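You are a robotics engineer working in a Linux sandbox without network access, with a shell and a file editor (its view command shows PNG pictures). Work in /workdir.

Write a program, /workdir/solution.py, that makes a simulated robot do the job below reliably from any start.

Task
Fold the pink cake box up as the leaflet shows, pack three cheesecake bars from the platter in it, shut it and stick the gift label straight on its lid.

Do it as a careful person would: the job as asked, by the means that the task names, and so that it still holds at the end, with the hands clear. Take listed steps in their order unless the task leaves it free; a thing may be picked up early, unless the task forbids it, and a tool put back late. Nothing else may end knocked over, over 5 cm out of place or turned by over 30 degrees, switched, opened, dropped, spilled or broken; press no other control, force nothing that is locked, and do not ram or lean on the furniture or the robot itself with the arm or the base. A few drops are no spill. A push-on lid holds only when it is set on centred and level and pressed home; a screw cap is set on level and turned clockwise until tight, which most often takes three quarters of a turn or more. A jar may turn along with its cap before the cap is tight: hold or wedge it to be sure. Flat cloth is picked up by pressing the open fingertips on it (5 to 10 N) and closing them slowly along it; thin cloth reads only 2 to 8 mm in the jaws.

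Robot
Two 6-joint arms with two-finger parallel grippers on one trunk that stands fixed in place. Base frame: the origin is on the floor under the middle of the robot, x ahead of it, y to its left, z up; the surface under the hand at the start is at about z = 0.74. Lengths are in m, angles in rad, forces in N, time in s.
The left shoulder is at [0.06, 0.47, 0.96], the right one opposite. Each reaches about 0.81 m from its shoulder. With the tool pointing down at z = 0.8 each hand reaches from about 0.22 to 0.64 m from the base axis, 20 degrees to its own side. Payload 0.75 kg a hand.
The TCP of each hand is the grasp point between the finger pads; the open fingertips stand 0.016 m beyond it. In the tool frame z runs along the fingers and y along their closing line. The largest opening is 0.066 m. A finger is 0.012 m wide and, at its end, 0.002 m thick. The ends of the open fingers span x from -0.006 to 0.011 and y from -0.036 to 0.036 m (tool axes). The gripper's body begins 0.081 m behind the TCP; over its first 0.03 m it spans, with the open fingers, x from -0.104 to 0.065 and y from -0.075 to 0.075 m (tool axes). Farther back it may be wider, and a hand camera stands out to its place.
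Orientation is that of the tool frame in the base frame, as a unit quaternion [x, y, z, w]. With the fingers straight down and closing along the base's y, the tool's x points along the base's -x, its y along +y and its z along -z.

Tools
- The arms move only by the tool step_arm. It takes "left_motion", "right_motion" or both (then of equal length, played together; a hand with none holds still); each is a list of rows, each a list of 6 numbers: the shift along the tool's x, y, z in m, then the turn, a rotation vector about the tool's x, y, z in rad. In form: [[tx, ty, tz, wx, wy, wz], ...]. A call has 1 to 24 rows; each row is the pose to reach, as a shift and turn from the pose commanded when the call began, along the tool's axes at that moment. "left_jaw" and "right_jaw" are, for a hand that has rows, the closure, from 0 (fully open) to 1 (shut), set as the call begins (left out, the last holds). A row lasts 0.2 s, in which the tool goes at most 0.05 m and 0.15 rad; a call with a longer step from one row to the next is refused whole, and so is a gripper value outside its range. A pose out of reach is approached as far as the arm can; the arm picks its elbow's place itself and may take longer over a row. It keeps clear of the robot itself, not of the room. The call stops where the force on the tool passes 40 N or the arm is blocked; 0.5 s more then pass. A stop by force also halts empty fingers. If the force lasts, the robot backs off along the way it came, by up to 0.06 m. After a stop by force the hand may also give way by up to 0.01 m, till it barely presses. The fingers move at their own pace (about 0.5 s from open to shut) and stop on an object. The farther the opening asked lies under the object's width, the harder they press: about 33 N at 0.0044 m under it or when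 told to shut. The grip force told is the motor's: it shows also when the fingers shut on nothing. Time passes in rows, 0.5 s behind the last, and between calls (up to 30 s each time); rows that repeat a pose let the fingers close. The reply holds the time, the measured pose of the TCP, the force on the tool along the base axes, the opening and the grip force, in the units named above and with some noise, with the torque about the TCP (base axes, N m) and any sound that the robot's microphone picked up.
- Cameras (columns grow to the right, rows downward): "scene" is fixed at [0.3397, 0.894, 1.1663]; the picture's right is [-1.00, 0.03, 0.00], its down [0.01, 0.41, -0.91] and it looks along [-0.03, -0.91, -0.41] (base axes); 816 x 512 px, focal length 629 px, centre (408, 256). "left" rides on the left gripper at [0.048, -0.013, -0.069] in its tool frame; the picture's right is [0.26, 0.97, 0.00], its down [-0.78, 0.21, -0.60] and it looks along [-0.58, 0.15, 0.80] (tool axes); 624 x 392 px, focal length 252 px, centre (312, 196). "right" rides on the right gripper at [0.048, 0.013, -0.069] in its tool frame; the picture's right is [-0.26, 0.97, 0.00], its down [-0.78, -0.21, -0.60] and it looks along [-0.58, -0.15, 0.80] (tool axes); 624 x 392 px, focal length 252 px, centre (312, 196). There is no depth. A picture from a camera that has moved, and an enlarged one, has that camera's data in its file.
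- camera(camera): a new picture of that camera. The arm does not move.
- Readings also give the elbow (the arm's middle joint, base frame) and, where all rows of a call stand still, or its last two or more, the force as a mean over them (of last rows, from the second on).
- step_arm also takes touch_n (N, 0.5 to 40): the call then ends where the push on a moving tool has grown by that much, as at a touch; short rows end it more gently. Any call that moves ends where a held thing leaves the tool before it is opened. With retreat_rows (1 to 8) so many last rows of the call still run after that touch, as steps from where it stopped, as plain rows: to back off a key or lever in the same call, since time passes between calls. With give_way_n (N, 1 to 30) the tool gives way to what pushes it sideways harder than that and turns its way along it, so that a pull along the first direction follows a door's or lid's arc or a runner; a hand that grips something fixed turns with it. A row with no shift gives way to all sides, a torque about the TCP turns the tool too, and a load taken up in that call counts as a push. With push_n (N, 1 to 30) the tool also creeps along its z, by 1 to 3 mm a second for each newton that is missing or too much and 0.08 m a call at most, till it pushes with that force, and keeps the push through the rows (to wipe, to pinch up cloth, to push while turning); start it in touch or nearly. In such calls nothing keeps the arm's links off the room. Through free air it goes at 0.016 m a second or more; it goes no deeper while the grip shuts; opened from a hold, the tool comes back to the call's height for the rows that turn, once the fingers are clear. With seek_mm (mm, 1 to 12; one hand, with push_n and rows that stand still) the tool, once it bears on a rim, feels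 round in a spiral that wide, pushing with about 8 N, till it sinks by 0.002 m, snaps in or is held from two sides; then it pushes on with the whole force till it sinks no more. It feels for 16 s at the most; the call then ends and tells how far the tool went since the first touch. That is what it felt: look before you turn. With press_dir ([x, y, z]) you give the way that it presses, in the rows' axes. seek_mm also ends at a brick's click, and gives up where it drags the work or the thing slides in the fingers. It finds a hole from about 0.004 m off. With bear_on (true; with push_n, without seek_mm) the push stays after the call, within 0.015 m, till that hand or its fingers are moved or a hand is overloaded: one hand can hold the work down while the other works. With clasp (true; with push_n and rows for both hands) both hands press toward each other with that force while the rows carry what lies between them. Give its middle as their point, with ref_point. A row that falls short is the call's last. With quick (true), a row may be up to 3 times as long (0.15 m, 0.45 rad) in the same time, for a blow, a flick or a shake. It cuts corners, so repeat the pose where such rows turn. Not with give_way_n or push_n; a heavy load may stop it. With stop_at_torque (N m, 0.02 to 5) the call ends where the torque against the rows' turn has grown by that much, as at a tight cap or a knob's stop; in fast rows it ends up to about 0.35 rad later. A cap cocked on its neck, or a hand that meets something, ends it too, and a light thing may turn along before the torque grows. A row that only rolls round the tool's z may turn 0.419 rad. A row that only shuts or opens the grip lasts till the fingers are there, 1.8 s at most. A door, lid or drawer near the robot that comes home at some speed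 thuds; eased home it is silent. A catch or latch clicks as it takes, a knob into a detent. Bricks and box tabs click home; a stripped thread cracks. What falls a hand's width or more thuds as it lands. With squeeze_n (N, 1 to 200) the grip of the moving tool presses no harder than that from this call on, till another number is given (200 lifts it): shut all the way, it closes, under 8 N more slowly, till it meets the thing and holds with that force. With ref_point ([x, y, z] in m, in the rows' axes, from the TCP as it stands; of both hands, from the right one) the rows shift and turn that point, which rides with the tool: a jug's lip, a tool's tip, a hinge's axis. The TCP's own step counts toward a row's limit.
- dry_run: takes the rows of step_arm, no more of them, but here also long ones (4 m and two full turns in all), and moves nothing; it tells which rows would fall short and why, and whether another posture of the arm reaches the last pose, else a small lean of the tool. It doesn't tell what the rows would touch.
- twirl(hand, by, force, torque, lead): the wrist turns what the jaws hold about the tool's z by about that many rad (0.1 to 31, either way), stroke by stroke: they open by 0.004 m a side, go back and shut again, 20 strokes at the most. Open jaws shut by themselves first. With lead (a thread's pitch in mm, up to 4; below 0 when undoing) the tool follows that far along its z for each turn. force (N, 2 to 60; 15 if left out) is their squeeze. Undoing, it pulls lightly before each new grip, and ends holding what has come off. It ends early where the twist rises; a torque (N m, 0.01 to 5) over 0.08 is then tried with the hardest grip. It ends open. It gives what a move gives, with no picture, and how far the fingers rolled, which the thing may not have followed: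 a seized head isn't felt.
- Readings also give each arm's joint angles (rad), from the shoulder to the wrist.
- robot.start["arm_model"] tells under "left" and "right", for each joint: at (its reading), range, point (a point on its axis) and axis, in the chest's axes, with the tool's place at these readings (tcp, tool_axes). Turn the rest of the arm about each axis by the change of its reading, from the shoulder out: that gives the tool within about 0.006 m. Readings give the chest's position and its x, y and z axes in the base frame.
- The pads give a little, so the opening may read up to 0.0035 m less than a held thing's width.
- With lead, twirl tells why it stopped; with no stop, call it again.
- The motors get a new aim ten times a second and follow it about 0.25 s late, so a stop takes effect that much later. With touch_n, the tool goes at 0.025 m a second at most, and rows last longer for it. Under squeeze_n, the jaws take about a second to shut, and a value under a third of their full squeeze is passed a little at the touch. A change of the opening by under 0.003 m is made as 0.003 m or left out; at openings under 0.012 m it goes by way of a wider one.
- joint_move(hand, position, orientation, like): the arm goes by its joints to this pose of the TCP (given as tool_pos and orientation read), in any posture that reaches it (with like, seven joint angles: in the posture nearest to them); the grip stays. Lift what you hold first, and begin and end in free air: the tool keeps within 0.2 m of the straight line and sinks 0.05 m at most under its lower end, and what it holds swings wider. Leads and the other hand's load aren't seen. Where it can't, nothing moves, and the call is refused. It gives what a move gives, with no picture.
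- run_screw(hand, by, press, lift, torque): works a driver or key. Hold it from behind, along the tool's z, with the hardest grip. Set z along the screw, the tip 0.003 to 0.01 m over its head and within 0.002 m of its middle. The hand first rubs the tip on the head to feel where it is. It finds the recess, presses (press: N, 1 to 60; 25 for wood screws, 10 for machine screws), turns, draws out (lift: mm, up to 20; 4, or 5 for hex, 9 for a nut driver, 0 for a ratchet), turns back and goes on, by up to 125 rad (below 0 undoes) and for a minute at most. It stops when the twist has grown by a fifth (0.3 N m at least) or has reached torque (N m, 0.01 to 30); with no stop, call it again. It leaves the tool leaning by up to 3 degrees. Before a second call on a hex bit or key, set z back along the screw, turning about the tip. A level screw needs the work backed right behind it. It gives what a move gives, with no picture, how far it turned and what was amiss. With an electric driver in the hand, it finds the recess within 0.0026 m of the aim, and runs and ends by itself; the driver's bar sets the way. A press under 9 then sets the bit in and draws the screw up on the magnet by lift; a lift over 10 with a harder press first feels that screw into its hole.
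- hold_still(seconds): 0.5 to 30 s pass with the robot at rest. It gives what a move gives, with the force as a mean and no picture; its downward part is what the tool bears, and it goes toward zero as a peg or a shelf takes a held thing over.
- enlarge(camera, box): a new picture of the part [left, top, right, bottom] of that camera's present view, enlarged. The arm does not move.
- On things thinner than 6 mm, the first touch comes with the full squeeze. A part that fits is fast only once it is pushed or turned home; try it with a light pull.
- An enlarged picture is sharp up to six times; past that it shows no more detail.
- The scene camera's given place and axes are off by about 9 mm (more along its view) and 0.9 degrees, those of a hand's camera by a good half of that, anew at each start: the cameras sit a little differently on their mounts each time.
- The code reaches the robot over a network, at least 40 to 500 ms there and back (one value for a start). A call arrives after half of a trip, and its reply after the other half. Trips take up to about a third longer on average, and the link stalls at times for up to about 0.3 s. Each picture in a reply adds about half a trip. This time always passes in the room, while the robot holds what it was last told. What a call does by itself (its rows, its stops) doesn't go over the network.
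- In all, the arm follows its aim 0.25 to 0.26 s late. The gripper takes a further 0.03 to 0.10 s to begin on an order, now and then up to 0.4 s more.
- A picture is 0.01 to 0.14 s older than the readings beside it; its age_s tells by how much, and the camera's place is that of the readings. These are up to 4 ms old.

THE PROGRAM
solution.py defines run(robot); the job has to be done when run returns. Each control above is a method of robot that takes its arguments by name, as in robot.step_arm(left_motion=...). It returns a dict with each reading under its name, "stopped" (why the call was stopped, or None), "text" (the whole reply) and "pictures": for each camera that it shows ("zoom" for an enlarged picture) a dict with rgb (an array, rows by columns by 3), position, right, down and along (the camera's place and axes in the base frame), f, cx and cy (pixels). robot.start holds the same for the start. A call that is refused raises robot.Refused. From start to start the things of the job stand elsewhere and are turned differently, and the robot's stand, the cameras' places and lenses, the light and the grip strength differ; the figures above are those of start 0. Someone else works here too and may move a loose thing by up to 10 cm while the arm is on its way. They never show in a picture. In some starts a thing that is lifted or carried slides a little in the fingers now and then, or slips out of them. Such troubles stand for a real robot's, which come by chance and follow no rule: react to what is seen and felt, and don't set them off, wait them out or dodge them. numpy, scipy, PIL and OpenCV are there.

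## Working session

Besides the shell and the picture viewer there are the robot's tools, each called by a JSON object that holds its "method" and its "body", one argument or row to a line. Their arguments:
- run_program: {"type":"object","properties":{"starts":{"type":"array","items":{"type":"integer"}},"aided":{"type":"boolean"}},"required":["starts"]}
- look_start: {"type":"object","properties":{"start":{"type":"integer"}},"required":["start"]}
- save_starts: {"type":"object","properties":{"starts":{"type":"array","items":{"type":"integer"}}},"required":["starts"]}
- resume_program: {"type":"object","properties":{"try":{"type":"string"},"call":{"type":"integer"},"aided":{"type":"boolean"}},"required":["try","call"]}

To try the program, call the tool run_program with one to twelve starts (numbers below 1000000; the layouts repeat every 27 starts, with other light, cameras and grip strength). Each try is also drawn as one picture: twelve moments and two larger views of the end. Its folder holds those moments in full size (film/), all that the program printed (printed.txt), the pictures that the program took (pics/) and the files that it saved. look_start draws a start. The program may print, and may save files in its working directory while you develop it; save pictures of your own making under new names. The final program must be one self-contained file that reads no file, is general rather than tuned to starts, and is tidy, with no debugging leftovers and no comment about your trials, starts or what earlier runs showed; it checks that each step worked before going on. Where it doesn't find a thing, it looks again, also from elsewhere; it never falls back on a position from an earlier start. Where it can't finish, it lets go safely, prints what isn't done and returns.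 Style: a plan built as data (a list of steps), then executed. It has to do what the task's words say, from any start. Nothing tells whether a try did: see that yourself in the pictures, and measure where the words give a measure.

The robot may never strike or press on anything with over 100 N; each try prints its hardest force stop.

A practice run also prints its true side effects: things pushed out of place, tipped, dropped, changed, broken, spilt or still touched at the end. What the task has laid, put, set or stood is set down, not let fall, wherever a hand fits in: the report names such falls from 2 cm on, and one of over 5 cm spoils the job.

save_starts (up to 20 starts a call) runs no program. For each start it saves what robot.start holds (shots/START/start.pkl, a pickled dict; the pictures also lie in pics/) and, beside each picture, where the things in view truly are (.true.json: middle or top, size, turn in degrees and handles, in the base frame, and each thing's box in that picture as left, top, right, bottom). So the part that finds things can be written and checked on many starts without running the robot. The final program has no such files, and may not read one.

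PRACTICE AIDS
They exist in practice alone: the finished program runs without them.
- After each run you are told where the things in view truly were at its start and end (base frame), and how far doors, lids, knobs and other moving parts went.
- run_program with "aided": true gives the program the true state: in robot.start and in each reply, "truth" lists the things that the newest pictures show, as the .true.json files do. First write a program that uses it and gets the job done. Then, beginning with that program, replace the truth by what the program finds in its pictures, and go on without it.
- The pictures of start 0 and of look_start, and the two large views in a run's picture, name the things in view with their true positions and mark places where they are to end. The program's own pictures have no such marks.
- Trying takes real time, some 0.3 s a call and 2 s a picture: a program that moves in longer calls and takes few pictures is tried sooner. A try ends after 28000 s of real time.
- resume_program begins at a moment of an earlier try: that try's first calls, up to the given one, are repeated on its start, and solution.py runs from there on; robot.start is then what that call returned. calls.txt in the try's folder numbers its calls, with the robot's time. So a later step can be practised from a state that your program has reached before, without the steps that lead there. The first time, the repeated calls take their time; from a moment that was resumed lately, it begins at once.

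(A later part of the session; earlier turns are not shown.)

```bash
cd /workdir && cat src/a_kin.py src/b_arm.py
```

```text
import re
from collections import namedtuple

import cv2
import numpy as np
from scipy.ndimage import gaussian_filter1d, maximum_filter, minimum_filter
from scipy.spatial.transform import Rotation

MM = 0.001
UP = np.array([0.0, 0.0, 1.0])
inv = np.linalg.inv
norm = np.linalg.norm


def unit(v):
    return np.asarray(v, float) / norm(v)


def turn(vector):
    """Rotation matrix of a rotation vector."""
    return cv2.Rodrigues(np.asarray(vector, float))[0]


def turn_of(R):
    """Rotation vector of a rotation matrix."""
    return Rotation.from_matrix(R).as_rotvec()


def pose(p=(0, 0, 0), R=np.eye(3)):
    T = np.eye(4)
    T[:3, :3], T[:3, 3] = R, p
    return T


def apply(T, points):
    return np.asarray(points, float) @ T[:3, :3].T + T[:3, 3]


def about(point, axis, degrees):
    """The motion that turns about a line."""
    R = turn(np.asarray(axis, float) * np.radians(degrees))
    return pose(np.asarray(point, float) - R @ point, R)


def blend(A, B, t):
    R = A[:3, :3] @ turn(t * turn_of(A[:3, :3].T @ B[:3, :3]))
    return pose(A[:3, 3] + t * (B[:3, 3] - A[:3, 3]), R)


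def axes(z, x):
    """Right-handed axes with this z and an x as near as can be to the given one."""
    z = unit(z)
    x = unit(np.asarray(x, float) - z * np.dot(x, z))
    return np.column_stack([x, np.cross(z, x), z])


def cosd(a):
    return np.cos(np.radians(a))


def sind(a):
    return np.sin(np.radians(a))


def wrap(degrees, period=360):
    return (degrees + period / 2) % period - period / 2


JOINTS = [0, 1, 3, 4, 5, 6]


class Chain:
    """Kinematics of one arm."""

    def __init__(self, model, chest):
        self.at = np.array(model['at'])[JOINTS]
        self.range = np.array(model['range'])[JOINTS]
        self.points = apply(chest, np.array(model['point'])[JOINTS])
        self.axes = np.array([unit(chest[:3, :3] @ model['axis'][j]) for j in JOINTS])
        R = Rotation.from_matrix(np.array(model['tool_axes']).T).as_matrix()
        self.tool = chest @ pose(model['tcp'], R)

    def forward(self, q):
        """Tool pose and Jacobian."""
        T, points, lines = np.eye(4), [], []
        for p, a, angle in zip(self.points, self.axes, q - self.at):
            points.append(apply(T, p))
            lines.append(T[:3, :3] @ a)
            R = turn(a * angle)
            T = T @ pose(p - R @ p, R)
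        T = T @ self.tool
        lines = np.array(lines)
        return T, np.vstack([np.cross(lines, T[:3, 3] - points).T, lines.T])

    def fk(self, q):
        return self.forward(q)[0]

    def ik(self, goal, q, free=False):
        """Joint angles near q for a pose, and by how much they miss it."""
        for _ in range(40):
            T, J = self.forward(q)
            miss = np.r_[goal[:3, 3] - T[:3, 3], turn_of(goal[:3, :3] @ T[:3, :3].T)]
            if np.abs(miss).max() < 1e-5:
                break
            step = np.linalg.solve(J.T @ J + 1e-5 * np.eye(6), J.T @ miss)
            q = q + step * min(1, 0.4 / np.abs(step).max())
            q = q if free else np.clip(q, *self.range.T)
        return q, norm(miss[:3]) + 0.1 * norm(miss[3:])

    def place(self, point, q):
        """The same wrist angles, with the first three joints set to bring the tool to a point."""
        for _ in range(12):
            T, J = self.forward(q)
            A = J[:3, :3]
            q = q + np.r_[np.linalg.solve(A.T @ A + 1e-3 * np.eye(3), A.T @ (point - T[:3, 3])), 0, 0, 0]
        return np.clip(q, *self.range.T)

    def stages(self, start, q_start, end, q_end):
        """Joint angles that take the tool along a line while the wrist goes evenly from one posture to another."""
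        count = int(np.ceil(max(norm(end - start) / 0.08, np.abs(q_end - q_start)[3:].max() / 0.5) - 1e-6))
        return [self.place(start + t * (end - start), q_start + t * (q_end - q_start)) for t in np.linspace(0, 1, count + 1)[1:]]

    def posture(self, goal, flipped=False):
        """Joint angles for a pose with the elbow up and the wrist bent down, or else turned over."""
        out = goal[:3, 3] - 0.2 * goal[:3, 2] - self.points[1]
        q = np.array([np.arctan2(out[1], out[0]) * self.axes[0, 2], 0.4, 1.2, 0, 1.4, 0])
        T, J = self.forward(q)
        level = turn(np.cross(goal[:3, 2], T[:3, 2])) @ goal[:3, 0]
        q[5] = np.arctan2(level @ T[:3, 1], level @ T[:3, 0]) * (J[3:, 5] @ T[:3, 2])
        q = self.ik(goal, q, free=True)[0]
        if flipped:
            q[3:] = q[3] + np.pi, -q[4], q[5] + np.pi
        return self.ik(goal, np.clip(wrap(q, 2 * np.pi), *self.range.T))


TIP = np.array([0.004, 0.0, 0.016])                  # middle of the fingertips, tool frame
STIFFNESS = np.array([80, 250, 220, 70, 103, 12.0])  # of the joints, N m / rad
DEAD_BAND = np.radians([0.3, 0.62, 0.4, 0.12, 0.1, 0.3])
SAG = np.radians([0, 1.8, 1.5, 0, 0, 0])             # per metre of lever


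class Trouble(Exception):
    """A step did not go as it should."""


class Arm:
    """One arm. `offset` corrects its joint readings and `lift` its height; `push` is a force that it is to exert."""

    def __init__(self, name, start):
        self.name = name
        chest = pose(start['chest position'], np.array(start['chest axes']).T)
        self.chain = Chain(start['arm_model'][name], chest)
        self.offset, self.bias, self.heading = np.zeros(6), np.zeros(6), np.zeros(6)
        self.read(start)
        self.lift, self.command, self.anchored = 0, self.raw, False
        self.rest()

    def read(self, reply):
        get = lambda key: np.array(reply[f'{self.name}_{key}'])
        self.raw = pose(get('tool_pos'), Rotation.from_quat(get('orientation')).as_matrix())
        self.q = get('joint angles')[JOINTS]
        J, lever = self.levers(self.q)
        torques = J.T @ np.r_[get('ft_force'), get('ft_torque')]
        trust = 1 / (STIFFNESS * DEAD_BAND + 0.1)
        self.force = np.linalg.lstsq(lever.T * trust[:, None], torques * trust, rcond=None)[0]
        self.width = float(get('gripper_width'))

    def levers(self, q):
        """Jacobians of the tool and of the fingertips."""
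        T, J = self.chain.forward(q)
        return J, J[:3] + np.cross(J[3:].T, T[:3, :3] @ TIP).T

    def rest(self):
        """Take the place where the arm stands as its goal."""
        self.goal, self.q_goal = self.pose, self.q
        self.push = self.pushed = np.zeros(3)

    @property
    def pose(self):
        return pose(UP * self.lift) @ self.chain.fk(self.q + self.offset) @ inv(self.chain.fk(self.q)) @ self.raw

    @property
    def tip(self):
        return apply(self.pose, TIP)

    def within_reach(self, path):
        """As much of a path as the joints allow with some play left."""
        q = self.q_goal + self.offset
        for count, T in enumerate(path):
            q, miss = self.chain.ik(T, q)
            if count and (miss > MM or np.abs(self.chain.range.T - q + self.offset).min() < 0.04):
                return path[:count]
        return path

    def lead(self, path):
        """Commands that lead the soft joints along a path of true poses."""
        q, heading, commands = self.q_goal, self.heading, []
        for T, push in zip(path, np.linspace(self.pushed, self.push, len(path) + 1)[1:]):
            true, miss = self.chain.ik(pose(-UP * self.lift) @ T, q + self.offset)
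            if miss > 0.004:
                raise Trouble(f'the {self.name} arm cannot reach {T[:3, 3].round(3)}')
            heading = np.clip(heading + (true - self.offset - q) / np.radians(0.15), -1, 1)
            q = true - self.offset
            J, lever = self.levers(q)
            ahead = heading * DEAD_BAND + SAG * J[2] + lever.T @ push / STIFFNESS
            commands.append(self.chain.fk(q + ahead + self.bias))
        return commands, q, heading


def subdivide(paths, step, angle):
    """Cut paths of equal length into common short rows; their first poses are left out."""
    rows = {arm: [] for arm in paths}
    for legs in zip(*(zip(path, path[1:]) for path in paths.values())):
        size = max(max(norm(B[:3, 3] - A[:3, 3]) / step, norm(turn_of(A[:3, :3].T @ B[:3, :3])) / angle)
                   for A, B in legs)
        count = max(1, int(np.ceil(size - 1e-6)))
        for arm, (A, B) in zip(paths, legs):
            rows[arm] += [blend(A, B, (i + 1) / count) for i in range(count)]
    return rows


class Robot:
    """Both arms, moved in true poses."""

    def __init__(self, api):
        self.api = api
        self.left, self.right = Arm('left', api.start), Arm('right', api.start)
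        self.arms = (self.left, self.right)
        self.heard = ''

    def note(self, reply):
        for arm in self.arms:
            arm.read(reply)
        self.heard += ' '.join(line for line in reply['text'].split('\n') if line.startswith('heard'))
        return reply

    def aim(self, arm, T, q):
        """Go to a pose by the joints, which also makes it the robot's commanded pose."""
        self.note(self.api.joint_move(hand=arm.name, position=T[:3, 3].tolist(), like=np.insert(q, 2, 0).tolist(),
                                      orientation=Rotation.from_matrix(T[:3, :3]).as_quat().tolist()))
        arm.command, arm.anchored = T, True

    def anchor(self, arm):
        """Make the commanded pose known, by one that leaves the arm where it stands."""
        try:
            self.aim(arm, pose(UP * 5 * MM) @ arm.raw, arm.q)
        except self.api.Refused:
            arm.command, arm.anchored = arm.raw, False

    def wait(self, seconds):
        self.note(self.api.hold_still(seconds=seconds))

    def play(self, rows, jaws, options):
        """Send one call of rows; tell how many of them were played and what stopped them."""
        call = dict(options)
        for arm in rows:
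            steps = [inv(arm.command) @ T for T in rows[arm]]
            call[arm.name + '_motion'] = [np.r_[T[:3, 3], turn_of(T[:3, :3])].tolist() for T in steps]
            if arm in jaws:
                call[arm.name + '_jaw'] = float(np.clip(1 - jaws[arm] / 66, 0, 1))
        reply = self.note(self.api.step_arm(**call))
        stop = reply['stopped'] or ('out of reach' if 'out of reach' in reply['text'] else None)
        for arm in rows:
            arm.command = rows[arm][-1]
            if stop:
                self.anchor(arm)
        for arm in self.arms:
            if reply['stopped'] and arm not in rows:  # a stop also takes back the command of the idle arm
                former = arm.command
                self.anchor(arm)
                self.play(subdivide({arm: [arm.command, former]}, 0.048, 0.145), {}, {})
        return stop

    def move(self, paths, jaws={}, step=0.03, learn=False, **options):
        """Play paths of equal length together, in rows of at most `step` metres."""
        paths = subdivide({arm: [arm.goal, *path] for arm, path in paths.items()}, step, 0.13)
        plans = {arm: arm.lead(path) for arm, path in paths.items()}
        rest, slips = {arm: plans[arm][0] for arm in paths}, 0
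        while any(rest.values()):
            rows = subdivide({arm: [arm.command, *rest[arm]] for arm in paths}, 0.048, 0.145)
            stop = self.play({arm: rows[arm][:24] for arm in rows}, jaws, options)
            done = 24
            if stop and 'left the tool' in stop and slips < 4:
                done, slips = int(re.search(r'row (\d+)', stop).group(1)) - 1, slips + 1
            elif stop:
                for arm in rows:
                    arm.rest()
                raise Trouble(f'a move fell short: {stop}')
            rest = {arm: rows[arm][done:] for arm in rows}
        for arm, (_, q, heading) in plans.items():
            arm.goal, arm.q_goal, arm.heading, arm.pushed = paths[arm][-1], q, heading, arm.push
            if learn:
                arm.bias += 0.7 * np.clip(q - arm.q, -0.02, 0.02)

    def go(self, arm, *path, jaw=None, push=None, **options):
        """Move one arm; `jaw` is the opening in mm, `push` the force to build up on the way."""
        if push is not None:
            arm.push = push * np.ones(3)
        self.move({arm: list(path)}, {} if jaw is None else {arm: jaw}, **options)

    def settle(self, arm, *path, **options):
        """Move through free air and take up what the arm falls short by."""
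        self.go(arm, *path, learn=True, **options)
        for _ in range(2):
            if norm(arm.tip - apply(arm.goal, TIP)) > 1.5 * MM:
                self.go(arm, arm.goal, learn=True)

    def insist(self, arm, *path, along, most=8, within=1.0, **options):
        """Move against a spring, and push as hard as it takes to get there in one direction."""
        self.go(arm, *path, **options)
        for _ in range(3):
            short = (apply(arm.goal, TIP) - arm.tip) @ along
            if abs(short) < within * MM:
                break
            give = ((along @ arm.levers(arm.q)[1]) ** 2 / STIFFNESS).sum()
            force = arm.push @ along
            self.go(arm, arm.goal, push=arm.push + along * (np.clip(force + 0.8 * short / give, -most, most) - force))

    def swing(self, arm, goal, flipped=False, jaw=None):
        """Go straight to a pose, with any large turn of the wrist made at the higher end, as its ranges allow."""
        q, miss = arm.chain.posture(goal, flipped)
        if miss > 0.004:
            raise Trouble(f'the {arm.name} arm cannot reach {goal[:3, 3].round(3)}')
        if not arm.anchored:
            self.anchor(arm)
        here, start, end = arm.q_goal + arm.offset, arm.goal[:3, 3], goal[:3, 3]
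        high = start if start[2] > end[2] else end
        if here[4] * q[4] < 0:
            self.go(arm, arm.goal, *map(arm.chain.fk, arm.chain.stages(start, here, high, here)), step=0.04)
            for stage in arm.chain.stages(high, here, high, q):
                self.aim(arm, arm.chain.fk(stage - arm.offset), stage - arm.offset)
                arm.rest()
            legs = [(high, q, end, q)]
        elif np.abs(q - here)[3:].max() > 0.9:
            legs = [(start, here, high, here), (high, here, high, q), (high, q, end, q)]
        else:
            legs = [(start, here, end, q)]
        path = [arm.chain.fk(stage) for leg in legs for stage in arm.chain.stages(*leg)]
        self.go(arm, *path[:-1], goal, jaw=jaw, step=0.04)
```

```bash
cd /workdir && cat src/c_model.py src/d_sight.py
```

```text
TABLE = 0.74  # height of the table top
CARD = 2.8    # thickness of the card; the box is measured in mm, x to its right and y toward its lid


def both_sides(points):
    return points + [(-x, y) for x, y in points[::-1]]


def blank():
    """Each panel's parent, a point on its crease, the way that it lies from there, and its outline."""
    panels = {
        'base': (None, (0, 0), (0, 1), both_sides([(93.2, -56.5), (93.2, 56.5)])),
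        'front': ('base', (0, -56.5), (0, -1), both_sides([(4, -109), (9, -113), (11, -119.5), (90, -119.5), (90, -56.5)])),
        'back': ('base', (0, 56.5), (0, 1), both_sides([(90, 56.5), (90, 119.5)])),
        'lid': ('back', (0, 119.5), (0, 1), both_sides([(81.8, 119.5), (81.8, 229.1)])),
        'tuck': ('lid', (0, 229.1), (0, 1), both_sides([(77.5, 229.1), (77.5, 266), (75.5, 275), (69, 283), (59, 285.5)])),
    }
    ear = [(90, 59.5), (138, 59.5), (141.5, 63), (141.5, 103), (116, 116), (90, 118)]
    wing = [(81.8, 123), (92, 124), (104, 130.5), (113, 138), (121, 147), (135.5, 169), (135.5, 204), (81.8, 223.5)]
    for side, s in (('left', -1), ('right', 1)):
        for name, parent, crease, outline in (
                ('front ear', 'front', 90, [(x, -y) for x, y in ear]),
                ('back ear', 'back', 90, ear),
                ('wing', 'lid', 81.8, wing),
                ('outer', 'base', 93.2, [(93.2, -57.5), (156.3, -57.5), (156.3, 57.5), (93.2, 57.5)]),
                ('top', f'{side} outer', 156.3, [(156.3, -54), (163.2, -54), (163.2, 54), (156.3, 54)]),
                ('inner', f'{side} top', 163.2, [(163.2, -54), (224, -51), (224, 51), (163.2, 54)])):
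            panels[f'{side} {name}'] = (parent, (s * crease, 0), (s, 0), [(s * x, y) for x, y in outline])
    return panels


def outline_points(outline, spacing):
    """Points round an outline with their directions; the corners get none."""
    points, ways = [], []
    for a, b in zip(np.array(outline, float), np.roll(outline, -1, axis=0)):
        count = max(1, round(norm(b - a) / spacing))
        points += [a + (b - a) * i / count for i in range(count)]
        ways += [(b - a) / max(norm(b - a), 1e-9) * (i > 0) for i in range(count)]
    return np.c_[points, np.full(len(points), CARD / 2)] * MM, np.c_[ways, np.zeros(len(ways))]


PANELS = blank()
CREASES = list(PANELS)[1:]
OUTLINES = {name: outline_points(panel[3], 6) for name, panel in PANELS.items()}
OWNER = np.repeat(np.arange(len(PANELS)), [len(points) for points, _ in OUTLINES.values()])


def carries(crease, name):
    return name is not None and (name == crease or carries(crease, PANELS[name][0]))


def chart():
    """The number of the panel at each millimetre of the blank, or -1; the middle of the base is at (300, 300)."""
    numbers = np.full((600, 600), -1, np.int32)
    for number, panel in enumerate(PANELS.values()):
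        cv2.fillPoly(numbers, [np.round(panel[3]).astype(np.int32) + 300], number)
    return numbers


def cut_edges():
    """Which of the outlines' points lie on a cut edge and not on a crease."""
    points, ways = (np.vstack(part) for part in zip(*OUTLINES.values()))
    x, y, _ = np.round([points / MM + 300 + s * np.cross(ways, UP) for s in (-2, 2)]).astype(int).T
    parents = np.array([-1] + [list(PANELS).index(PANELS[name][0]) for name in CREASES] + [-2])
    a, b = np.sort(CHART[y, x]).T
    return (a < 0) | (a != b) & (parents[b] != a)


CHART = chart()
CUT = cut_edges()
CARRIES = np.array([[carries(crease, name) for crease in CREASES] for name in PANELS])


class Box:
    """Where the box stands and how far each crease is folded, in degrees."""

    def __init__(self, x, y, yaw, angles={}):
        self.place = np.array([x, y, yaw], float)
        self.angles = {name: angles.get(name, 0.0) for name in CREASES}
        self.frame = pose([x, y, TABLE], turn(UP * np.radians(yaw)))

    def changed(self, step):
        """The box with a step added to its place and angles."""
        turns = np.r_[step[3:], np.zeros(len(CREASES))]
        return Box(*self.place + step[:3], {name: self.angles[name] + t for name, t in zip(CREASES, turns)})

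    def folded(self, angles):
        return Box(*self.place, {**self.angles, **angles})

    def frames(self):
        """What takes each panel from the flat blank to its place."""
        frames = {None: self.frame}
        for name, (parent, point, way, _) in PANELS.items():
            frames[name] = frames[parent] @ about(np.array([*point, CARD / 2]) * MM, (way[1], -way[0], 0),
                                                  self.angles.get(name, 0))
        return frames

    def edges(self):
        """Points on the edges of all panels, with the directions of the edges and the panels' normals."""
        frames = self.frames()
        parts = [(apply(frames[name], points), ways @ frames[name][:3, :3].T, np.tile(frames[name][:3, 2], (len(ways), 1)))
                 for name, (points, ways) in OUTLINES.items()]
        return [np.vstack(part) for part in zip(*parts)]

    def hidden(self, points, eye):
        """Which of the points lie behind a panel, as seen from an eye."""
        frames, behind = self.frames(), np.zeros(len(points), bool)
        for number, name in enumerate(PANELS):
            a, b = (apply(inv(frames[name]), p) / MM - (0, 0, CARD / 2) for p in (eye, points))
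            through = (a[2] * b[:, 2] < 0) & (np.abs(b[:, 2]) > CARD)
            x, y, _ = np.clip(a + (b[through] - a) * a[2] / (a[2] - b[through, 2:]) + 300, 0, 599).astype(int).T
            behind[through] |= CHART[y, x] == number
        return behind

    def twists(self):
        """How the box moves with a metre in x and y, a degree of yaw and a degree of each crease."""
        frames = self.frames()
        lines = [twist(self.frame[:3, 3], UP)]
        for name in CREASES:
            _, point, way, _ = PANELS[name]
            T = frames[name]
            lines.append(twist(apply(T, np.array([*point, CARD / 2]) * MM), T[:3, :3] @ (way[1], -way[0], 0)))
        return np.vstack([np.eye(6)[3:5], lines])


def twist(point, axis):
    """A turn of one degree about a line, as rotation vector and velocity at the origin."""
    return np.radians(np.r_[axis, np.cross(point, axis)])


def disc(size):
    return cv2.getStructuringElement(cv2.MORPH_ELLIPSE, (size, size))


def opened(mask, size):
    return cv2.morphologyEx(mask.astype(np.uint8), cv2.MORPH_OPEN, disc(size))


def sample(image, pixels):
    """Interpolated values of an image at pixels in an array of rows and columns; nought outside it."""
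    return cv2.remap(image.astype(np.float32, copy=False), pixels.astype(np.float32), None, cv2.INTER_LINEAR)


class Camera:
    """A camera with the error of its mount (m, degrees) and the colour that the table has in it."""

    def __init__(self, name, arm=None):
        self.name, self.arm = name, arm
        self.mount, self.white = np.zeros(6), None

    def spread(self):
        """How far the mount and the joint readings may be off."""
        return np.r_[np.array([5, 5, 8]) * MM, [0.7] * 3, [1.8] * 6 * bool(self.arm)]

    def errors(self):
        return np.r_[self.mount, np.degrees(self.arm.offset) if self.arm else []]

    def correct(self, step):
        self.mount = self.mount + step[:6]
        if self.arm:
            self.arm.offset = self.arm.offset + np.radians(step[6:])


class View:
    """One picture, with its pixels sorted by colour."""

    def __init__(self, camera, picture, q=None):
        self.camera, self.q = camera, q
        self.told = pose(picture['position'], Rotation.from_matrix(
            np.array([picture['right'], picture['down'], picture['along']]).T).as_matrix())
        self.f, self.centre = picture['f'], np.array([picture['cx'], picture['cy']]) - 0.5
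        self.update()
        rgb = cv2.GaussianBlur(picture['rgb'].astype(np.float32), (0, 0), 0.7) + 2
        self.shape = rgb.shape[:2]
        if camera.white is None:
            grey = rgb[(np.abs(np.log(rgb / rgb[..., 1:2])).max(2) < 0.14) & (rgb[..., 1] > 90)]
            camera.white = np.median(grey[grey[:, 1] >= np.median(grey[:, 1])], axis=0)
        self.rgb = rgb / camera.white
        r, g, b = self.rgb.transpose(2, 0, 1)
        redness, blueness = np.log(r / g), np.log(b / g)
        self.blush, self.light, self.whiteness = r - g, r, np.minimum(g, b)
        self.dark = cv2.dilate(opened((r < 0.4) & (redness < 0.36), 5), disc(5))
        self.pink = opened((redness > 0.17) & (redness < 0.85) & (blueness > -0.02) & (r > 0.2), 3) & (1 - self.dark)
        self.red = opened(redness > 0.85, 2)
        self.clear = (1 - self.dark) & (1 - self.pink)
        around = cv2.morphologyEx(np.clip(redness, 0, 0.6), cv2.MORPH_CLOSE, disc(9))
        amid_pink = cv2.morphologyEx(self.pink, cv2.MORPH_CLOSE, disc(7)) & (1 - self.dark)
        self.cuts = cv2.GaussianBlur(amid_pink * np.clip((around - redness) / (around + 0.05) - 0.1, 0, 0.4), (0, 0), 1)
        self.evidence = cv2.resize(self.pink.astype(np.float32) - self.clear, None, fx=0.25, fy=0.25, interpolation=cv2.INTER_AREA)

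    def update(self):
        """Work out the camera's true pose."""
        camera = self.camera
        self.pose = self.told @ pose(camera.mount[:3], turn(np.radians(camera.mount[3:])))
        if camera.arm:
            chain = camera.arm.chain
            self.pose = chain.fk(self.q + camera.arm.offset) @ inv(chain.fk(self.q)) @ self.pose
        self.eye = self.pose[:3, 3]

    def twists(self):
        """How the camera moves with each of its errors."""
        lines = [np.r_[0, 0, 0, axis] for axis in self.pose[:3, :3].T] + [twist(self.eye, axis) for axis in self.pose[:3, :3].T]
        if self.camera.arm:
            T, J = self.camera.arm.chain.forward(self.q + self.camera.arm.offset)
            lines += [np.radians(np.r_[j[3:], j[:3] + np.cross(T[:3, 3], j[3:])]) for j in J.T]
        return np.array(lines)

    def project(self, points):
        local = (points - self.eye) @ self.pose[:3, :3]
        return self.centre + self.f * local[..., :2] / np.maximum(local[..., 2:], 0.01)

    def ground(self, pixels, height):
        """Where pixels lie if they are at this height."""
        rays = np.c_[(np.asarray(pixels) - self.centre) / self.f, np.ones(len(pixels))] @ self.pose[:3, :3].T
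        return self.eye + rays * (height - self.eye[2]) / np.minimum(rays[:, 2:], -1e-3)

    def facing(self, edges):
        """The edge points, taken to the side of the card that the camera sees."""
        points, _, normals = edges
        return points + normals * CARD / 2 * MM * np.sign(((self.eye - points) * normals).sum(1, keepdims=True))

    def silhouette(self, points, scale=1):
        mask = np.zeros((self.shape[0] // scale, self.shape[1] // scale), np.uint8)
        pixels = np.clip((self.project(points) + 0.5) / scale - 0.5, -2000, 2000)
        for panel in np.split(np.round(pixels * 8).astype(np.int32), np.flatnonzero(np.diff(OWNER)) + 1):
            cv2.fillPoly(mask, [panel], 1, shift=3)
        return mask

    def overlap(self, points):
        """The pink that a box's silhouette covers, less the background that it covers."""
        return float((self.silhouette(points, 4) * self.evidence).sum())

    def support(self, box):
        """How well a box covers the pink, and how well its edges lie on the pale cuts that show amid the pink."""
        points, drawn = box.edges()[0], np.zeros(self.shape, np.uint8)
        seen = points[CUT][~box.hidden(points[CUT], self.eye)]
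        columns, rows = np.clip(np.round(self.project(seen)), 0, np.array(self.shape[::-1]) - 1).astype(int).T
        drawn[rows, columns] = 1
        return self.overlap(points) + 2 * float(np.vdot(self.cuts, cv2.dilate(drawn, disc(5))))

    def borders(self, edges, reach):
        """Seek the pink's border across the silhouette. Gives the edge points that have one, their pixels on
        it and its outward normals, and how many points were sought."""
        points = self.facing(edges)
        mask, pixels = self.silhouette(points), self.project(points)
        normals = (self.project(points + edges[1] * MM) - pixels)[:, ::-1] * (1, -1)
        normals /= norm(normals, axis=1, keepdims=True) + 1e-9
        across = lambda image, t: sample(image, pixels[:, None] + normals[:, None] * np.array(t)[:, None])
        covered = across(mask, [-3, -2, 2, 3])
        normals *= np.sign(covered @ (1, 1, -1, -1))[:, None]
        in_sight = across(1 - self.dark, [-4, 0, 4]).min(1) > 0.9
        sought = in_sight & (np.abs(covered @ (1, 1, -1, -1)) > 1.5)
        t = np.arange(-reach, reach + 0.1, 0.5)
        fall = across(self.blush, t - 1) - across(self.blush, t + 1)
        fits = (across(self.pink, t - 3) > 0.5) & (across(self.clear, t + 3) > 0.5) & (fall > 0.04)
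        worth = fall * fits * np.exp(-(t / reach) ** 2)
        best = worth.argmax(1)[:, None]
        weight = np.maximum(fall - 0.6 * np.take_along_axis(fall, best, 1), 0) * (np.abs(t - t[best]) <= 2)
        shift = (weight @ t) / (weight.sum(1) + 1e-9)
        found = np.flatnonzero(sought & (worth.max(1) > 0))
        return found, (pixels + normals * shift[:, None])[found], normals[found], int(sought.sum())

    def misfit(self, edges, found, pixels, normals):
        """How far the borders lie outside the edges (pixels), and how that shrinks with a twist of the edges."""
        points = self.facing(edges)[found]
        local = (points - self.eye) @ self.pose[:3, :3]
        slope = np.c_[normals, -(normals * local[:, :2]).sum(1) / local[:, 2]] * self.f / local[:, 2:] @ self.pose[:3, :3].T
        return ((pixels - self.project(points)) * normals).sum(1), np.c_[np.cross(points, slope), slope]


def climb(box, views, steps):
    """Shift and turn a box for as long as it covers more pink; gives the score too."""
    local = apply(inv(box.frame), box.edges()[0])
    score = lambda trial: sum(view.overlap(apply(trial.frame, local)) for view in views)
    best = score(box)
    for step in steps:
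        moves = np.vstack([np.eye(3), -np.eye(3)]) * (step * MM, step * MM, step / 2.5)
        for _ in range(12):
            before = best
            for move in moves:
                trial = box.changed(move)
                value = score(trial)
                if value > best:
                    box, best = trial, value
            if best == before:
                break
    return best, box


def fit(box, views, spread, reaches, cameras=(), first=None, trust=0.5):
    """Fit a box to the pink's borders, within the spread of its place and angles. The given cameras are
    corrected along with it; `first` has a box for each view to seek the first borders from.
    Gives the box, the spread that is left and the share of its silhouette that lies on a border."""
    size = len(spread)
    starts = dict(zip(cameras, np.cumsum([size] + [len(camera.spread()) for camera in cameras])))
    spread, moved = np.concatenate([spread] + [camera.spread() for camera in cameras]), np.zeros(size)
    for reach in reaches:
        borders = [view.borders(guess.edges(), reach) for view, guess in zip(views, first or [box] * len(views))]
        for scale in (30, 10, 4, 2) if first else (reach / 2, reach / 4):
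            H = np.diag(spread ** -2.0)
            pull = -H @ np.concatenate([moved] + [camera.errors() for camera in cameras])
            edges, twists, hits = box.edges(), box.twists(), 0
            for view, (found, pixels, normals, _) in zip(views, borders):
                miss, slopes = view.misfit(edges, found, pixels, normals)
                J = np.zeros((len(found), len(spread)))
                J[:, :size] = (slopes @ twists.T * np.c_[np.ones((len(found), 3)), CARRIES[OWNER[found]]])[:, :size]
                if view.camera in starts:
                    J[:, starts[view.camera]:][:, :len(view.camera.spread())] = -slopes @ view.twists().T
                weight = trust / (1 + (miss / scale) ** 2)
                H, pull, hits = H + J.T * weight @ J, pull + J.T @ (weight * miss), hits + (np.abs(miss) < 2).sum()
            step = np.linalg.solve(H, pull)
            box, moved = box.changed(step[:size]), moved + step[:size]
            for camera, start in starts.items():
                camera.correct(step[start:start + len(camera.spread())])
            for view in views if cameras else ():
                view.update()
        first = None
    return box, np.sqrt(np.diag(inv(H)))[:size], hits / max(1, sum(border[3] for border in borders))


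def measure(guess, views, watched, shifts):
    """The box near a guess, with the watched creases at whatever angles the views support best.
    Gives that support, the box, and the share of its silhouette that lies on a border."""
    support = lambda box: sum(view.support(box) for view in views)
    spread = lambda free: [0.03, 0.03, 10] + [free if name in watched else 3 for name in CREASES]
    box = max((climb(guess.changed(shift), views, (20, 8, 4)) for shift in shifts), key=lambda result: result[0])[1]
    box = fit(box, views, spread(12), (12, 8, 5), trust=0.08)[0]
    for name in watched:
        trials = [box] + [box.folded({name: angle}) for angle in range(-20, 97, 4)]
        box = max(trials, key=lambda trial: support(trial) - 0.15 * abs(trial.angles[name] - guess.angles[name]))
    box, _, share = fit(box, views, spread(5), (5, 3), trust=0.08)
    return support(box), box, share


def find_blank(views):
    """The flat blank, wherever it lies and however it is turned."""
    xy = np.mgrid[0.1:0.62:0.01, -0.35:0.45:0.01].transpose(1, 2, 0)
    spots = np.dstack([xy, np.full(xy.shape[:2], TABLE)])
    votes = sum(sample(view.pink, view.project(spots)) - sample(view.clear, view.project(spots)) for view in views)
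    if (votes > 0).sum() < 100:
        raise Trouble('the blank is not in sight')
    x, y = np.median(xy[votes > 0], axis=0)
    seeds = [Box(x + 0.05 * sind(yaw), y - 0.05 * cosd(yaw), yaw) for yaw in range(-180, 180, 30)]
    return max((climb(seed, views, (24, 10)) for seed in seeds), key=lambda result: result[0])[1]


def calibrate(views):
    """Find the blank and, from its outline in all views, the errors of the cameras and of the joint readings."""
    box = find_blank(views[::3])
    first = [fit(climb(box, [view], (10, 4))[1], [view], [0.02, 0.02, 5], (10, 6))[0] for view in views]
    cameras = list(dict.fromkeys(view.camera for view in views))
    return fit(box, views, [0.1, 0.1, 20], (8, 8, 5, 3, 3), cameras, first)
```

```bash
cd /workdir && cat src/e_things.py src/f_room.py src/i_plan.py
```

```text
BAR = np.array([86, 40, 25])  # mm
LABEL = np.array([70, 90])
BAR_TOP, FEEDER_TOP = 0.771, 0.815


def flat(x, y, z, yaw):
    return pose([x, y, z], turn(UP * np.radians(yaw)))


def yaw_of(T):
    return np.degrees(np.arctan2(T[1, 0], T[0, 0]))


def plane(x, y, z):
    """A grid of level points, from two slices."""
    x, y = np.mgrid[x, y]
    return np.dstack([x, y, np.full(x.shape, z)])


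def bar_print(x, y):
    """A red top with three dots of cream."""
    return (np.abs(x) < BAR[0] / 2) & (np.abs(y) < BAR[1] / 2) & (np.hypot(np.abs(np.abs(x) - 13.5) - 13.5, y) > 7.5)


def label_print(x, y):
    """A red border, and a red headline toward y."""
    border = np.abs(np.maximum(np.abs(x) - 31, np.abs(y) - 41)) < 1.5
    return 0.6 * border + ((np.abs(x) < 25) & (np.abs(y - 25) < 3.5))


# How red a thing is from point to point, half its size (mm), the blush that counts as red, the match that will do.
Pattern = namedtuple('Pattern', 'red half full least')
BAR_PATTERN = Pattern(bar_print, (48, 24), 0.25, 0.75)
LABEL_PATTERN = Pattern(label_print, (34, 44), 0.1, 0.72)


def square(half, step):
    return plane(*[slice(-step * round(h / step), step * (round(h / step) + 0.5), step) for h in half], 0)


def peaks(view, pattern, centre, reach, yaws, step):
    """The best matches of a pattern, with their frames, in the plane of a frame and within a reach (mm) of it."""
    x, y, _ = square(pattern.half, step).transpose(2, 0, 1)
    template = cv2.GaussianBlur(pattern.red(x, y).astype(np.float32), (0, 0), 1.5 / step)
    template = unit(template - template.mean())
    spots, image, found = square(np.add(pattern.half, reach), step), np.clip(view.blush / pattern.full, -0.2, 1), []
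    mean = lambda values: cv2.blur(values, template.shape[::-1])
    for yaw in yaws:
        frame = centre @ flat(0, 0, 0, yaw)
        seen = sample(image, view.project(apply(frame, spots * MM)))
        score = cv2.filter2D(seen, -1, template) / np.sqrt((mean(seen ** 2) - mean(seen) ** 2 + 0.005) * template.size)
        score *= np.abs(spots).max(2) <= reach
        best = (score == maximum_filter(score, round(30 / step))) & (score > 0.8 * pattern.least)
        found += [(value, frame @ pose(spot * MM)) for value, spot in zip(score[best], spots[best])]
    return sorted(found, key=lambda peak: -peak[0])


def find(view, pattern, centre, reach, yaws):
    """The frames of the things with this pattern, the best match first."""
    things, tried = [], []
    for _, guess in peaks(view, pattern, centre, reach, yaws, 2.5):
        if not near(guess, tried) and len(tried) < 6:
            tried.append(guess)
            things += [frame for score, frame in peaks(view, pattern, guess, 4, np.arange(-4, 4.1, 0.5), 0.5)[:1]
                       if score > pattern.least]
    return things


def near(frame, others, distance=0.03):
    return any(norm(frame[:2, 3] - other[:2, 3]) < distance for other in others)


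def find_bars(view):
    return find(view, BAR_PATTERN, flat(0.45, 0.35, BAR_TOP, 0), 380, range(0, 180, 6))


def find_label(view):
    return find(view, LABEL_PATTERN, flat(0.45, -0.35, FEEDER_TOP, -90), 300, range(-70, 71, 5))


def find_leaflet(views):
    """A frame on the shadow where the leaflet's stand meets the table, with x pointing away, or None."""
    spots = plane(slice(0.5, 0.86, 0.002), slice(-0.3, 0.3, 0.004), TABLE)
    shade = count = 0
    for view in views:
        pixels = view.project(spots)
        light = cv2.blur(sample(view.light, pixels), (3, 2))
        clear = cv2.erode((sample(view.clear, pixels) > 0.9).astype(np.uint8), np.ones((15, 3)))
        dip = np.minimum(np.roll(light, 6, 0), np.roll(light, -5, 0)) - light
        shade, count = shade + clear * np.clip(dip, -0.05, 0.1), count + clear
    shade = shade / (count + 0.5)
    rows, columns = np.indices(shade.shape)
    lines = [(sample(shade, np.dstack([columns, rows + slope * spots[..., 1] / 0.002])).mean(1), slope)
             for slope in np.arange(-0.25, 0.25, 0.01)]
    depth, slope = max(lines, key=lambda line: line[0].max())
    return flat(spots[depth.argmax(), 0, 0] - 0.003, 0, TABLE, -np.degrees(np.arctan(slope))) if depth.max() > 0.01 else None


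class Room:
    """What stands round the box, as upright blocks: a frame, half the length and width, and two heights."""

    def __init__(self):
        self.blocks = {'robot': [(np.eye(4), (0.165, 1), 0.02, 0.125), (np.eye(4), (0.085, 1), -1, 1)]}

    def note_leaflet(self, foot):
        self.blocks['leaflet'] = [(foot @ pose([0.2, 0, 0]), (0.2, 0.3), -1, 0.1)]

    def note_label(self, label):
        self.blocks['feeder'] = [(label @ pose([0, 0.038, 0]), (0.06, 0.06), -1, 0.085), (label, LABEL / 2 * MM, 0.06, 0.085)]

    def note_bars(self, bars):
        self.blocks['platter'] = [(bar, (0.058, 0.045), -1, 0.045) for bar in bars]

    def clearance(self, points):
        """The least level distance from the blocks of each set of points."""
        gaps, height = [], points[..., 2] - TABLE
        for frame, half, low, high in sum(self.blocks.values(), []):
            x, y = np.moveaxis(np.abs((points[..., :2] - frame[:2, 3]) @ frame[:2, :2]) - half, -1, 0)
            gap = np.hypot(np.maximum(x, 0), np.maximum(y, 0)) + np.minimum(np.maximum(x, y), 0)
            gaps.append(np.where((height > low) & (height < high), gap, 1).min(-1))
        return np.min(gaps, axis=0)

    def station(self, box, need):
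        """Where the box is best put for a step, or None if it stands well enough."""
        places = np.stack(np.meshgrid(*map(np.linspace, need.low, need.high, (13, 15, 9))), -1).reshape(-1, 3)
        places = np.vstack([places, [*box.place[:2], -90 + wrap(box.place[2] + 90)]])
        gaps = np.minimum(self.clearance(placed(np.vstack([bulk(box), np.array(need.hands) * MM]), places)), 0.02)
        best = (gaps + 3 * np.minimum(gaps - 0.005, 0) - 0.12 * norm((places - need.best) * LEVER, axis=1))[:-1].argmax()
        within = (np.abs(places[-1] - np.clip(places[-1], need.low, need.high)) < (0.007, 0.007, 2)).all()
        return None if within and gaps[-1] > min(gaps[best] - 0.006, 0.008) else places[best]

    def route(self, box, goal):
        """Frames that lead the box to a place, turning it the way round that keeps it the clearest."""
        side = np.arange(-12, 13) * 0.01
        offsets = np.stack(np.meshgrid(side, side, [0], indexing='ij'), -1)[:, :, 0]
        gaps = self.clearance(plane(slice(-0.2, 1, 0.005), slice(-0.8, 0.8, 0.005), TABLE)[:, :, None])
        points, sweep, routes = bulk(box), wrap(goal[2] - box.place[2]), []
        for sweep in [sweep] + [sweep - 360 * np.sign(sweep)] * int(abs(sweep) > 100):
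            end = np.r_[goal[:2], box.place[2] + sweep]
            line = np.linspace(box.place, end, 3 + int(norm((end - box.place) * LEVER) / 0.012))
            totals = [1e9 * norm(offsets, axis=2)]
            for place in line[1:]:
                cells = (placed(points, place + offsets.reshape(-1, 3))[..., 1::-1] + (0.8, 0.2)) / 0.005
                crowding = np.maximum(0.02 - sample(gaps, cells).min(1), 0).reshape(totals[0].shape)
                totals.append(minimum_filter(totals[-1], 3) + 1 + (crowding / 0.003) ** 2 + (norm(offsets, axis=2) / 0.05) ** 2)
            way = [offsets[12, 12]]
            for total in totals[-2::-1]:
                near = np.abs(offsets - way[0]).max(2) < 0.015
                way.insert(0, offsets[near][total[near].argmin()])
            way[1:-1] = gaussian_filter1d(np.array(way), 1, axis=0)[1:-1]
            routes.append((totals[-1][12, 12], line + way))
        return [Box(*place).frame for place in min(routes, key=lambda route: route[0])[1]]

    def grips(self, box, route):
        """Two spots on the flat card by which the left and the right hand can drag it farthest along a route,
        and the number of the route's frames that they are good for."""
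        spots = flat_spots(box)
        tips = np.array([apply(frame, spots) for frame in route])
        x, y = tips[..., 0], tips[..., 1]
        free = (self.clearance(tips[:, :, None] + UPRIGHT_HAND) > 0.012) & (x > 0.27)
        left, right = (free & (np.hypot(x - 0.06, y + s * 0.47) < 0.58) for s in (-1, 1))
        apart = y[:, :, None] - y[:, None]
        count = np.logical_and.accumulate(left[:, :, None] & right[:, None] & (apart > 0.18)).sum(0)
        worth = count + np.minimum(apart[0], 0.3) - 0.5 * norm(spots[:, None] + spots[None], axis=2)
        pair = np.unravel_index(worth.argmax(), worth.shape)
        return spots[list(pair)] / MM, count[pair]


LEVER = np.array([1, 1, 0.003])  # metres that the box's rim goes with each of x, y and yaw
UPRIGHT_HAND = np.array([(x, y * s, z) for x, y, z in ((-25, 30, 40), (25, 30, 40), (-26, 75, 78), (22, 75, 78), (-77, 25, 78),
                                                       (104, 21, 101)) for s in (-1, 1)]) * MM


def placed(points, places):
    """Points of the box, for the box at each of these places."""
    x, y, yaw = np.moveaxis(places, -1, 0)[..., None]
    u, v, w = points.T
    return np.stack(np.broadcast_arrays(x + u * cosd(yaw) - v * sind(yaw), y + u * sind(yaw) + v * cosd(yaw), TABLE + w), -1)


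def bulk(box):
    """Points on the edges of the box as it is folded, in its own frame."""
    return apply(inv(box.frame), box.edges()[0][::4])


def flat_spots(box):
    """Spots well within the panels that lie on the table, and away from those that are raised."""
    frames, edges = box.frames(), apply(inv(box.frame), box.edges()[0])
    mask = np.zeros((600, 600), np.uint8)
    for name, panel in PANELS.items():
        if frames[name][2, 2] > cosd(10):
            cv2.fillPoly(mask, [np.round(panel[3]).astype(np.int32) + 300], 1)
    inner = cv2.erode(cv2.dilate(mask, disc(5)), disc(45))
    spots = np.array([(x, y, 0) for x in range(-195, 196, 15) for y in range(-90, 271, 15) if inner[y + 300, x + 300]]) * MM
    raised = edges[edges[:, 2] > 0.012]
    return spots[(norm(spots[:, None, :2] - raised[:, :2], axis=2) > 0.025 + 0.8 * raised[:, 2]).all(1)]


# Where a step wants the box: at best, and from and to (x, y, yaw); and points near it (mm) that the hands pass.
Need = namedtuple('Need', 'best low high hands')
FRONT_FREE = Need((0.365, 0.05, -95), (0.32, 0.035, -124), (0.372, 0.08, -88), [(-32, -188, 80), (-84, -188, 80), (141, -92, 40)])
SIDE_FREE = {s: Need((0.36, 0, -90), (0.315, -0.05, -96), (0.38, 0.04, -84), [(s * 262, -35, 40), (s * 262, 15, 40), (s * 275, -35, 80), (s * 275, 15, 80), (s * 215, 70, 80)]) for s in SIDE}
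SEESAW = Need((0.35, 0.035, -90), (0.325, -0.04, -92), (0.365, 0.04, -80), [(-200, 100, 40), (-250, 150, 60)])
BESIDE = {s: [(s * 215, 0, 40), (s * 310, 60, 40), (s * 215, 120, 40)] for s in SIDE}
LEFT_EAR = Need((0.348, 0.035, -92), (0.34, 0.03, -95), (0.356, 0.06, -90), BESIDE[-1])
RIGHT_EAR = Need((0.348, 0, -90), (0.34, -0.05, -90), (0.356, 0, -86), BESIDE[1])
UPRIGHT = Need((0.348, 0, -90), (0.336, -0.03, -92), (0.364, 0.03, -88), [(0, 0, 0)])
FRONT_EARS = {s: UPRIGHT._replace(low=(0.336, -0.03, -91 - s), high=(0.364, 0.03, -89 - s)) for s in SIDE}
SHUT = Need((0.41, 0.02, -90), (0.39, 0.012, -95), (0.42, 0.05, -85), [(0, 0, 0)])

# A step: its skill and where that wants the box, the angles that it should leave the creases at, the least angles
# that will do, and any other test of its result.
Step = namedtuple('Step', 'title skill args need folds least test', defaults=({}, {}, lambda job: True))


def side_steps(s, n):
    return [Step(f'crease the {n} wall', Job.crease_side, (s,), UPRIGHT._replace(hands=SIDE_FREE[s].hands),
                 {f'{n} outer': 43, f'{n} top': 42, f'{n} inner': 22}, {f'{n} outer': 30, f'{n} top': 30}),
            Step(f'latch the {n} wall', Job.latch_side, (s,), UPRIGHT,
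                 {f'{n} {part}': 90 for part in ('outer', 'top', 'inner', 'front ear', 'back ear')}, {f'{n} outer': 80},
                 lambda job: s in job.latched)]


PLAN = [
    Step('find the blank', Job.survey, (), None, test=lambda job: job.box is not None),
    Step('raise the front wall', Job.rock_front, (), FRONT_FREE, {'front': 27}, {'front': 18}),
    Step('raise the front wall more', Job.rock_front, (), FRONT_FREE, {'front': 46}, {'front': 38}),
    *[Step(f'raise the {n} end', Job.rock_side, (s,), SIDE_FREE[s], {f'{n} inner': 22}, {f'{n} inner': 15}) for s, n in SIDE.items()],
    Step('fold the back wall', Job.fold_back_wall, (), SEESAW, {'back': 89, 'left back ear': -10, 'right back ear': -20}, {'back': 80}),
    Step('fold the left back ear', Job.fold_back_ear, (-1,), LEFT_EAR, {'left back ear': 87}, {'left back ear': 70}),
    Step('fold the right back ear', Job.fold_back_ear, (1,), RIGHT_EAR, {'right back ear': 81}, {'right back ear': 65}),
    Step('fold the front wall', Job.fold_front_wall, (), UPRIGHT, {'front': 89, 'left front ear': -16, 'right front ear': -16}, {'front': 78}),
    *[Step(f'fold the {n} front ear', Job.fold_front_ear, (s,), FRONT_EARS[s], {f'{n} front ear': 86}, {f'{n} front ear': 68})
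      for s, n in SIDE.items()],
    *side_steps(-1, 'left'),
    *side_steps(1, 'right'),
    Step('pack the first bar', Job.pack, (-28,), UPRIGHT, test=lambda job: job.bars_packed() >= 1),
    Step('pack the second bar', Job.pack, (28,), UPRIGHT, test=lambda job: job.bars_packed() >= 2),
    Step('pack the third bar', Job.pack, (0,), UPRIGHT, test=lambda job: job.bars_packed() >= 3),
    Step('fold the tuck', Job.fold_tuck, (), UPRIGHT, {'tuck': 59}, {'tuck': 45}),
    *[Step(f'turn the {n} wing', Job.fold_wing, (s,), UPRIGHT, {f'{n} wing': 54}, {f'{n} wing': 42}) for s, n in SIDE.items()],
    *[Step(f'fold the {n} wing', Job.fold_wing, (s,), UPRIGHT, {f'{n} wing': 83}, {f'{n} wing': 70}) for s, n in SIDE.items()],
    Step('shut the lid', Job.shut, (), UPRIGHT, {'lid': 90, 'tuck': 90, 'left wing': 90, 'right wing': 90}, {'lid': 84}),
    Step('stick the label on', Job.stick_label, (), SHUT, test=lambda job: job.labelled),
]
TRIES = 4


def is_done(job, step):
    return step.test(job) and all(job.box.angles[name] >= angle for name, angle in step.least.items())


def carry_out(job, step):
    """Try a step till its result is seen."""
    for _ in range(TRIES):
        if is_done(job, step):
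            return
        try:
            if step.need:
                job.bring(step.need)
            step.skill(job, *step.args)
            smooth = True
        except (Trouble, job.bot.api.Refused) as trouble:
            print(f'{step.title}: {trouble}')
            job.withdraw()
            smooth = False
        if job.box:
            job.look(step.folds, step.least, smooth)
    if not is_done(job, step):
        raise Trouble(f'it did not work in {TRIES} tries')


def run(robot):
    job = Job(robot)
    for number, step in enumerate(PLAN):
        try:
            carry_out(job, step)
        except (Trouble, robot.Refused) as trouble:
            job.withdraw()
            print(f'{step.title}: {trouble}\nNot done:', ', '.join(step.title for step in PLAN[number:]))
            return
    print('The box is folded, packed, shut and labelled.')
```

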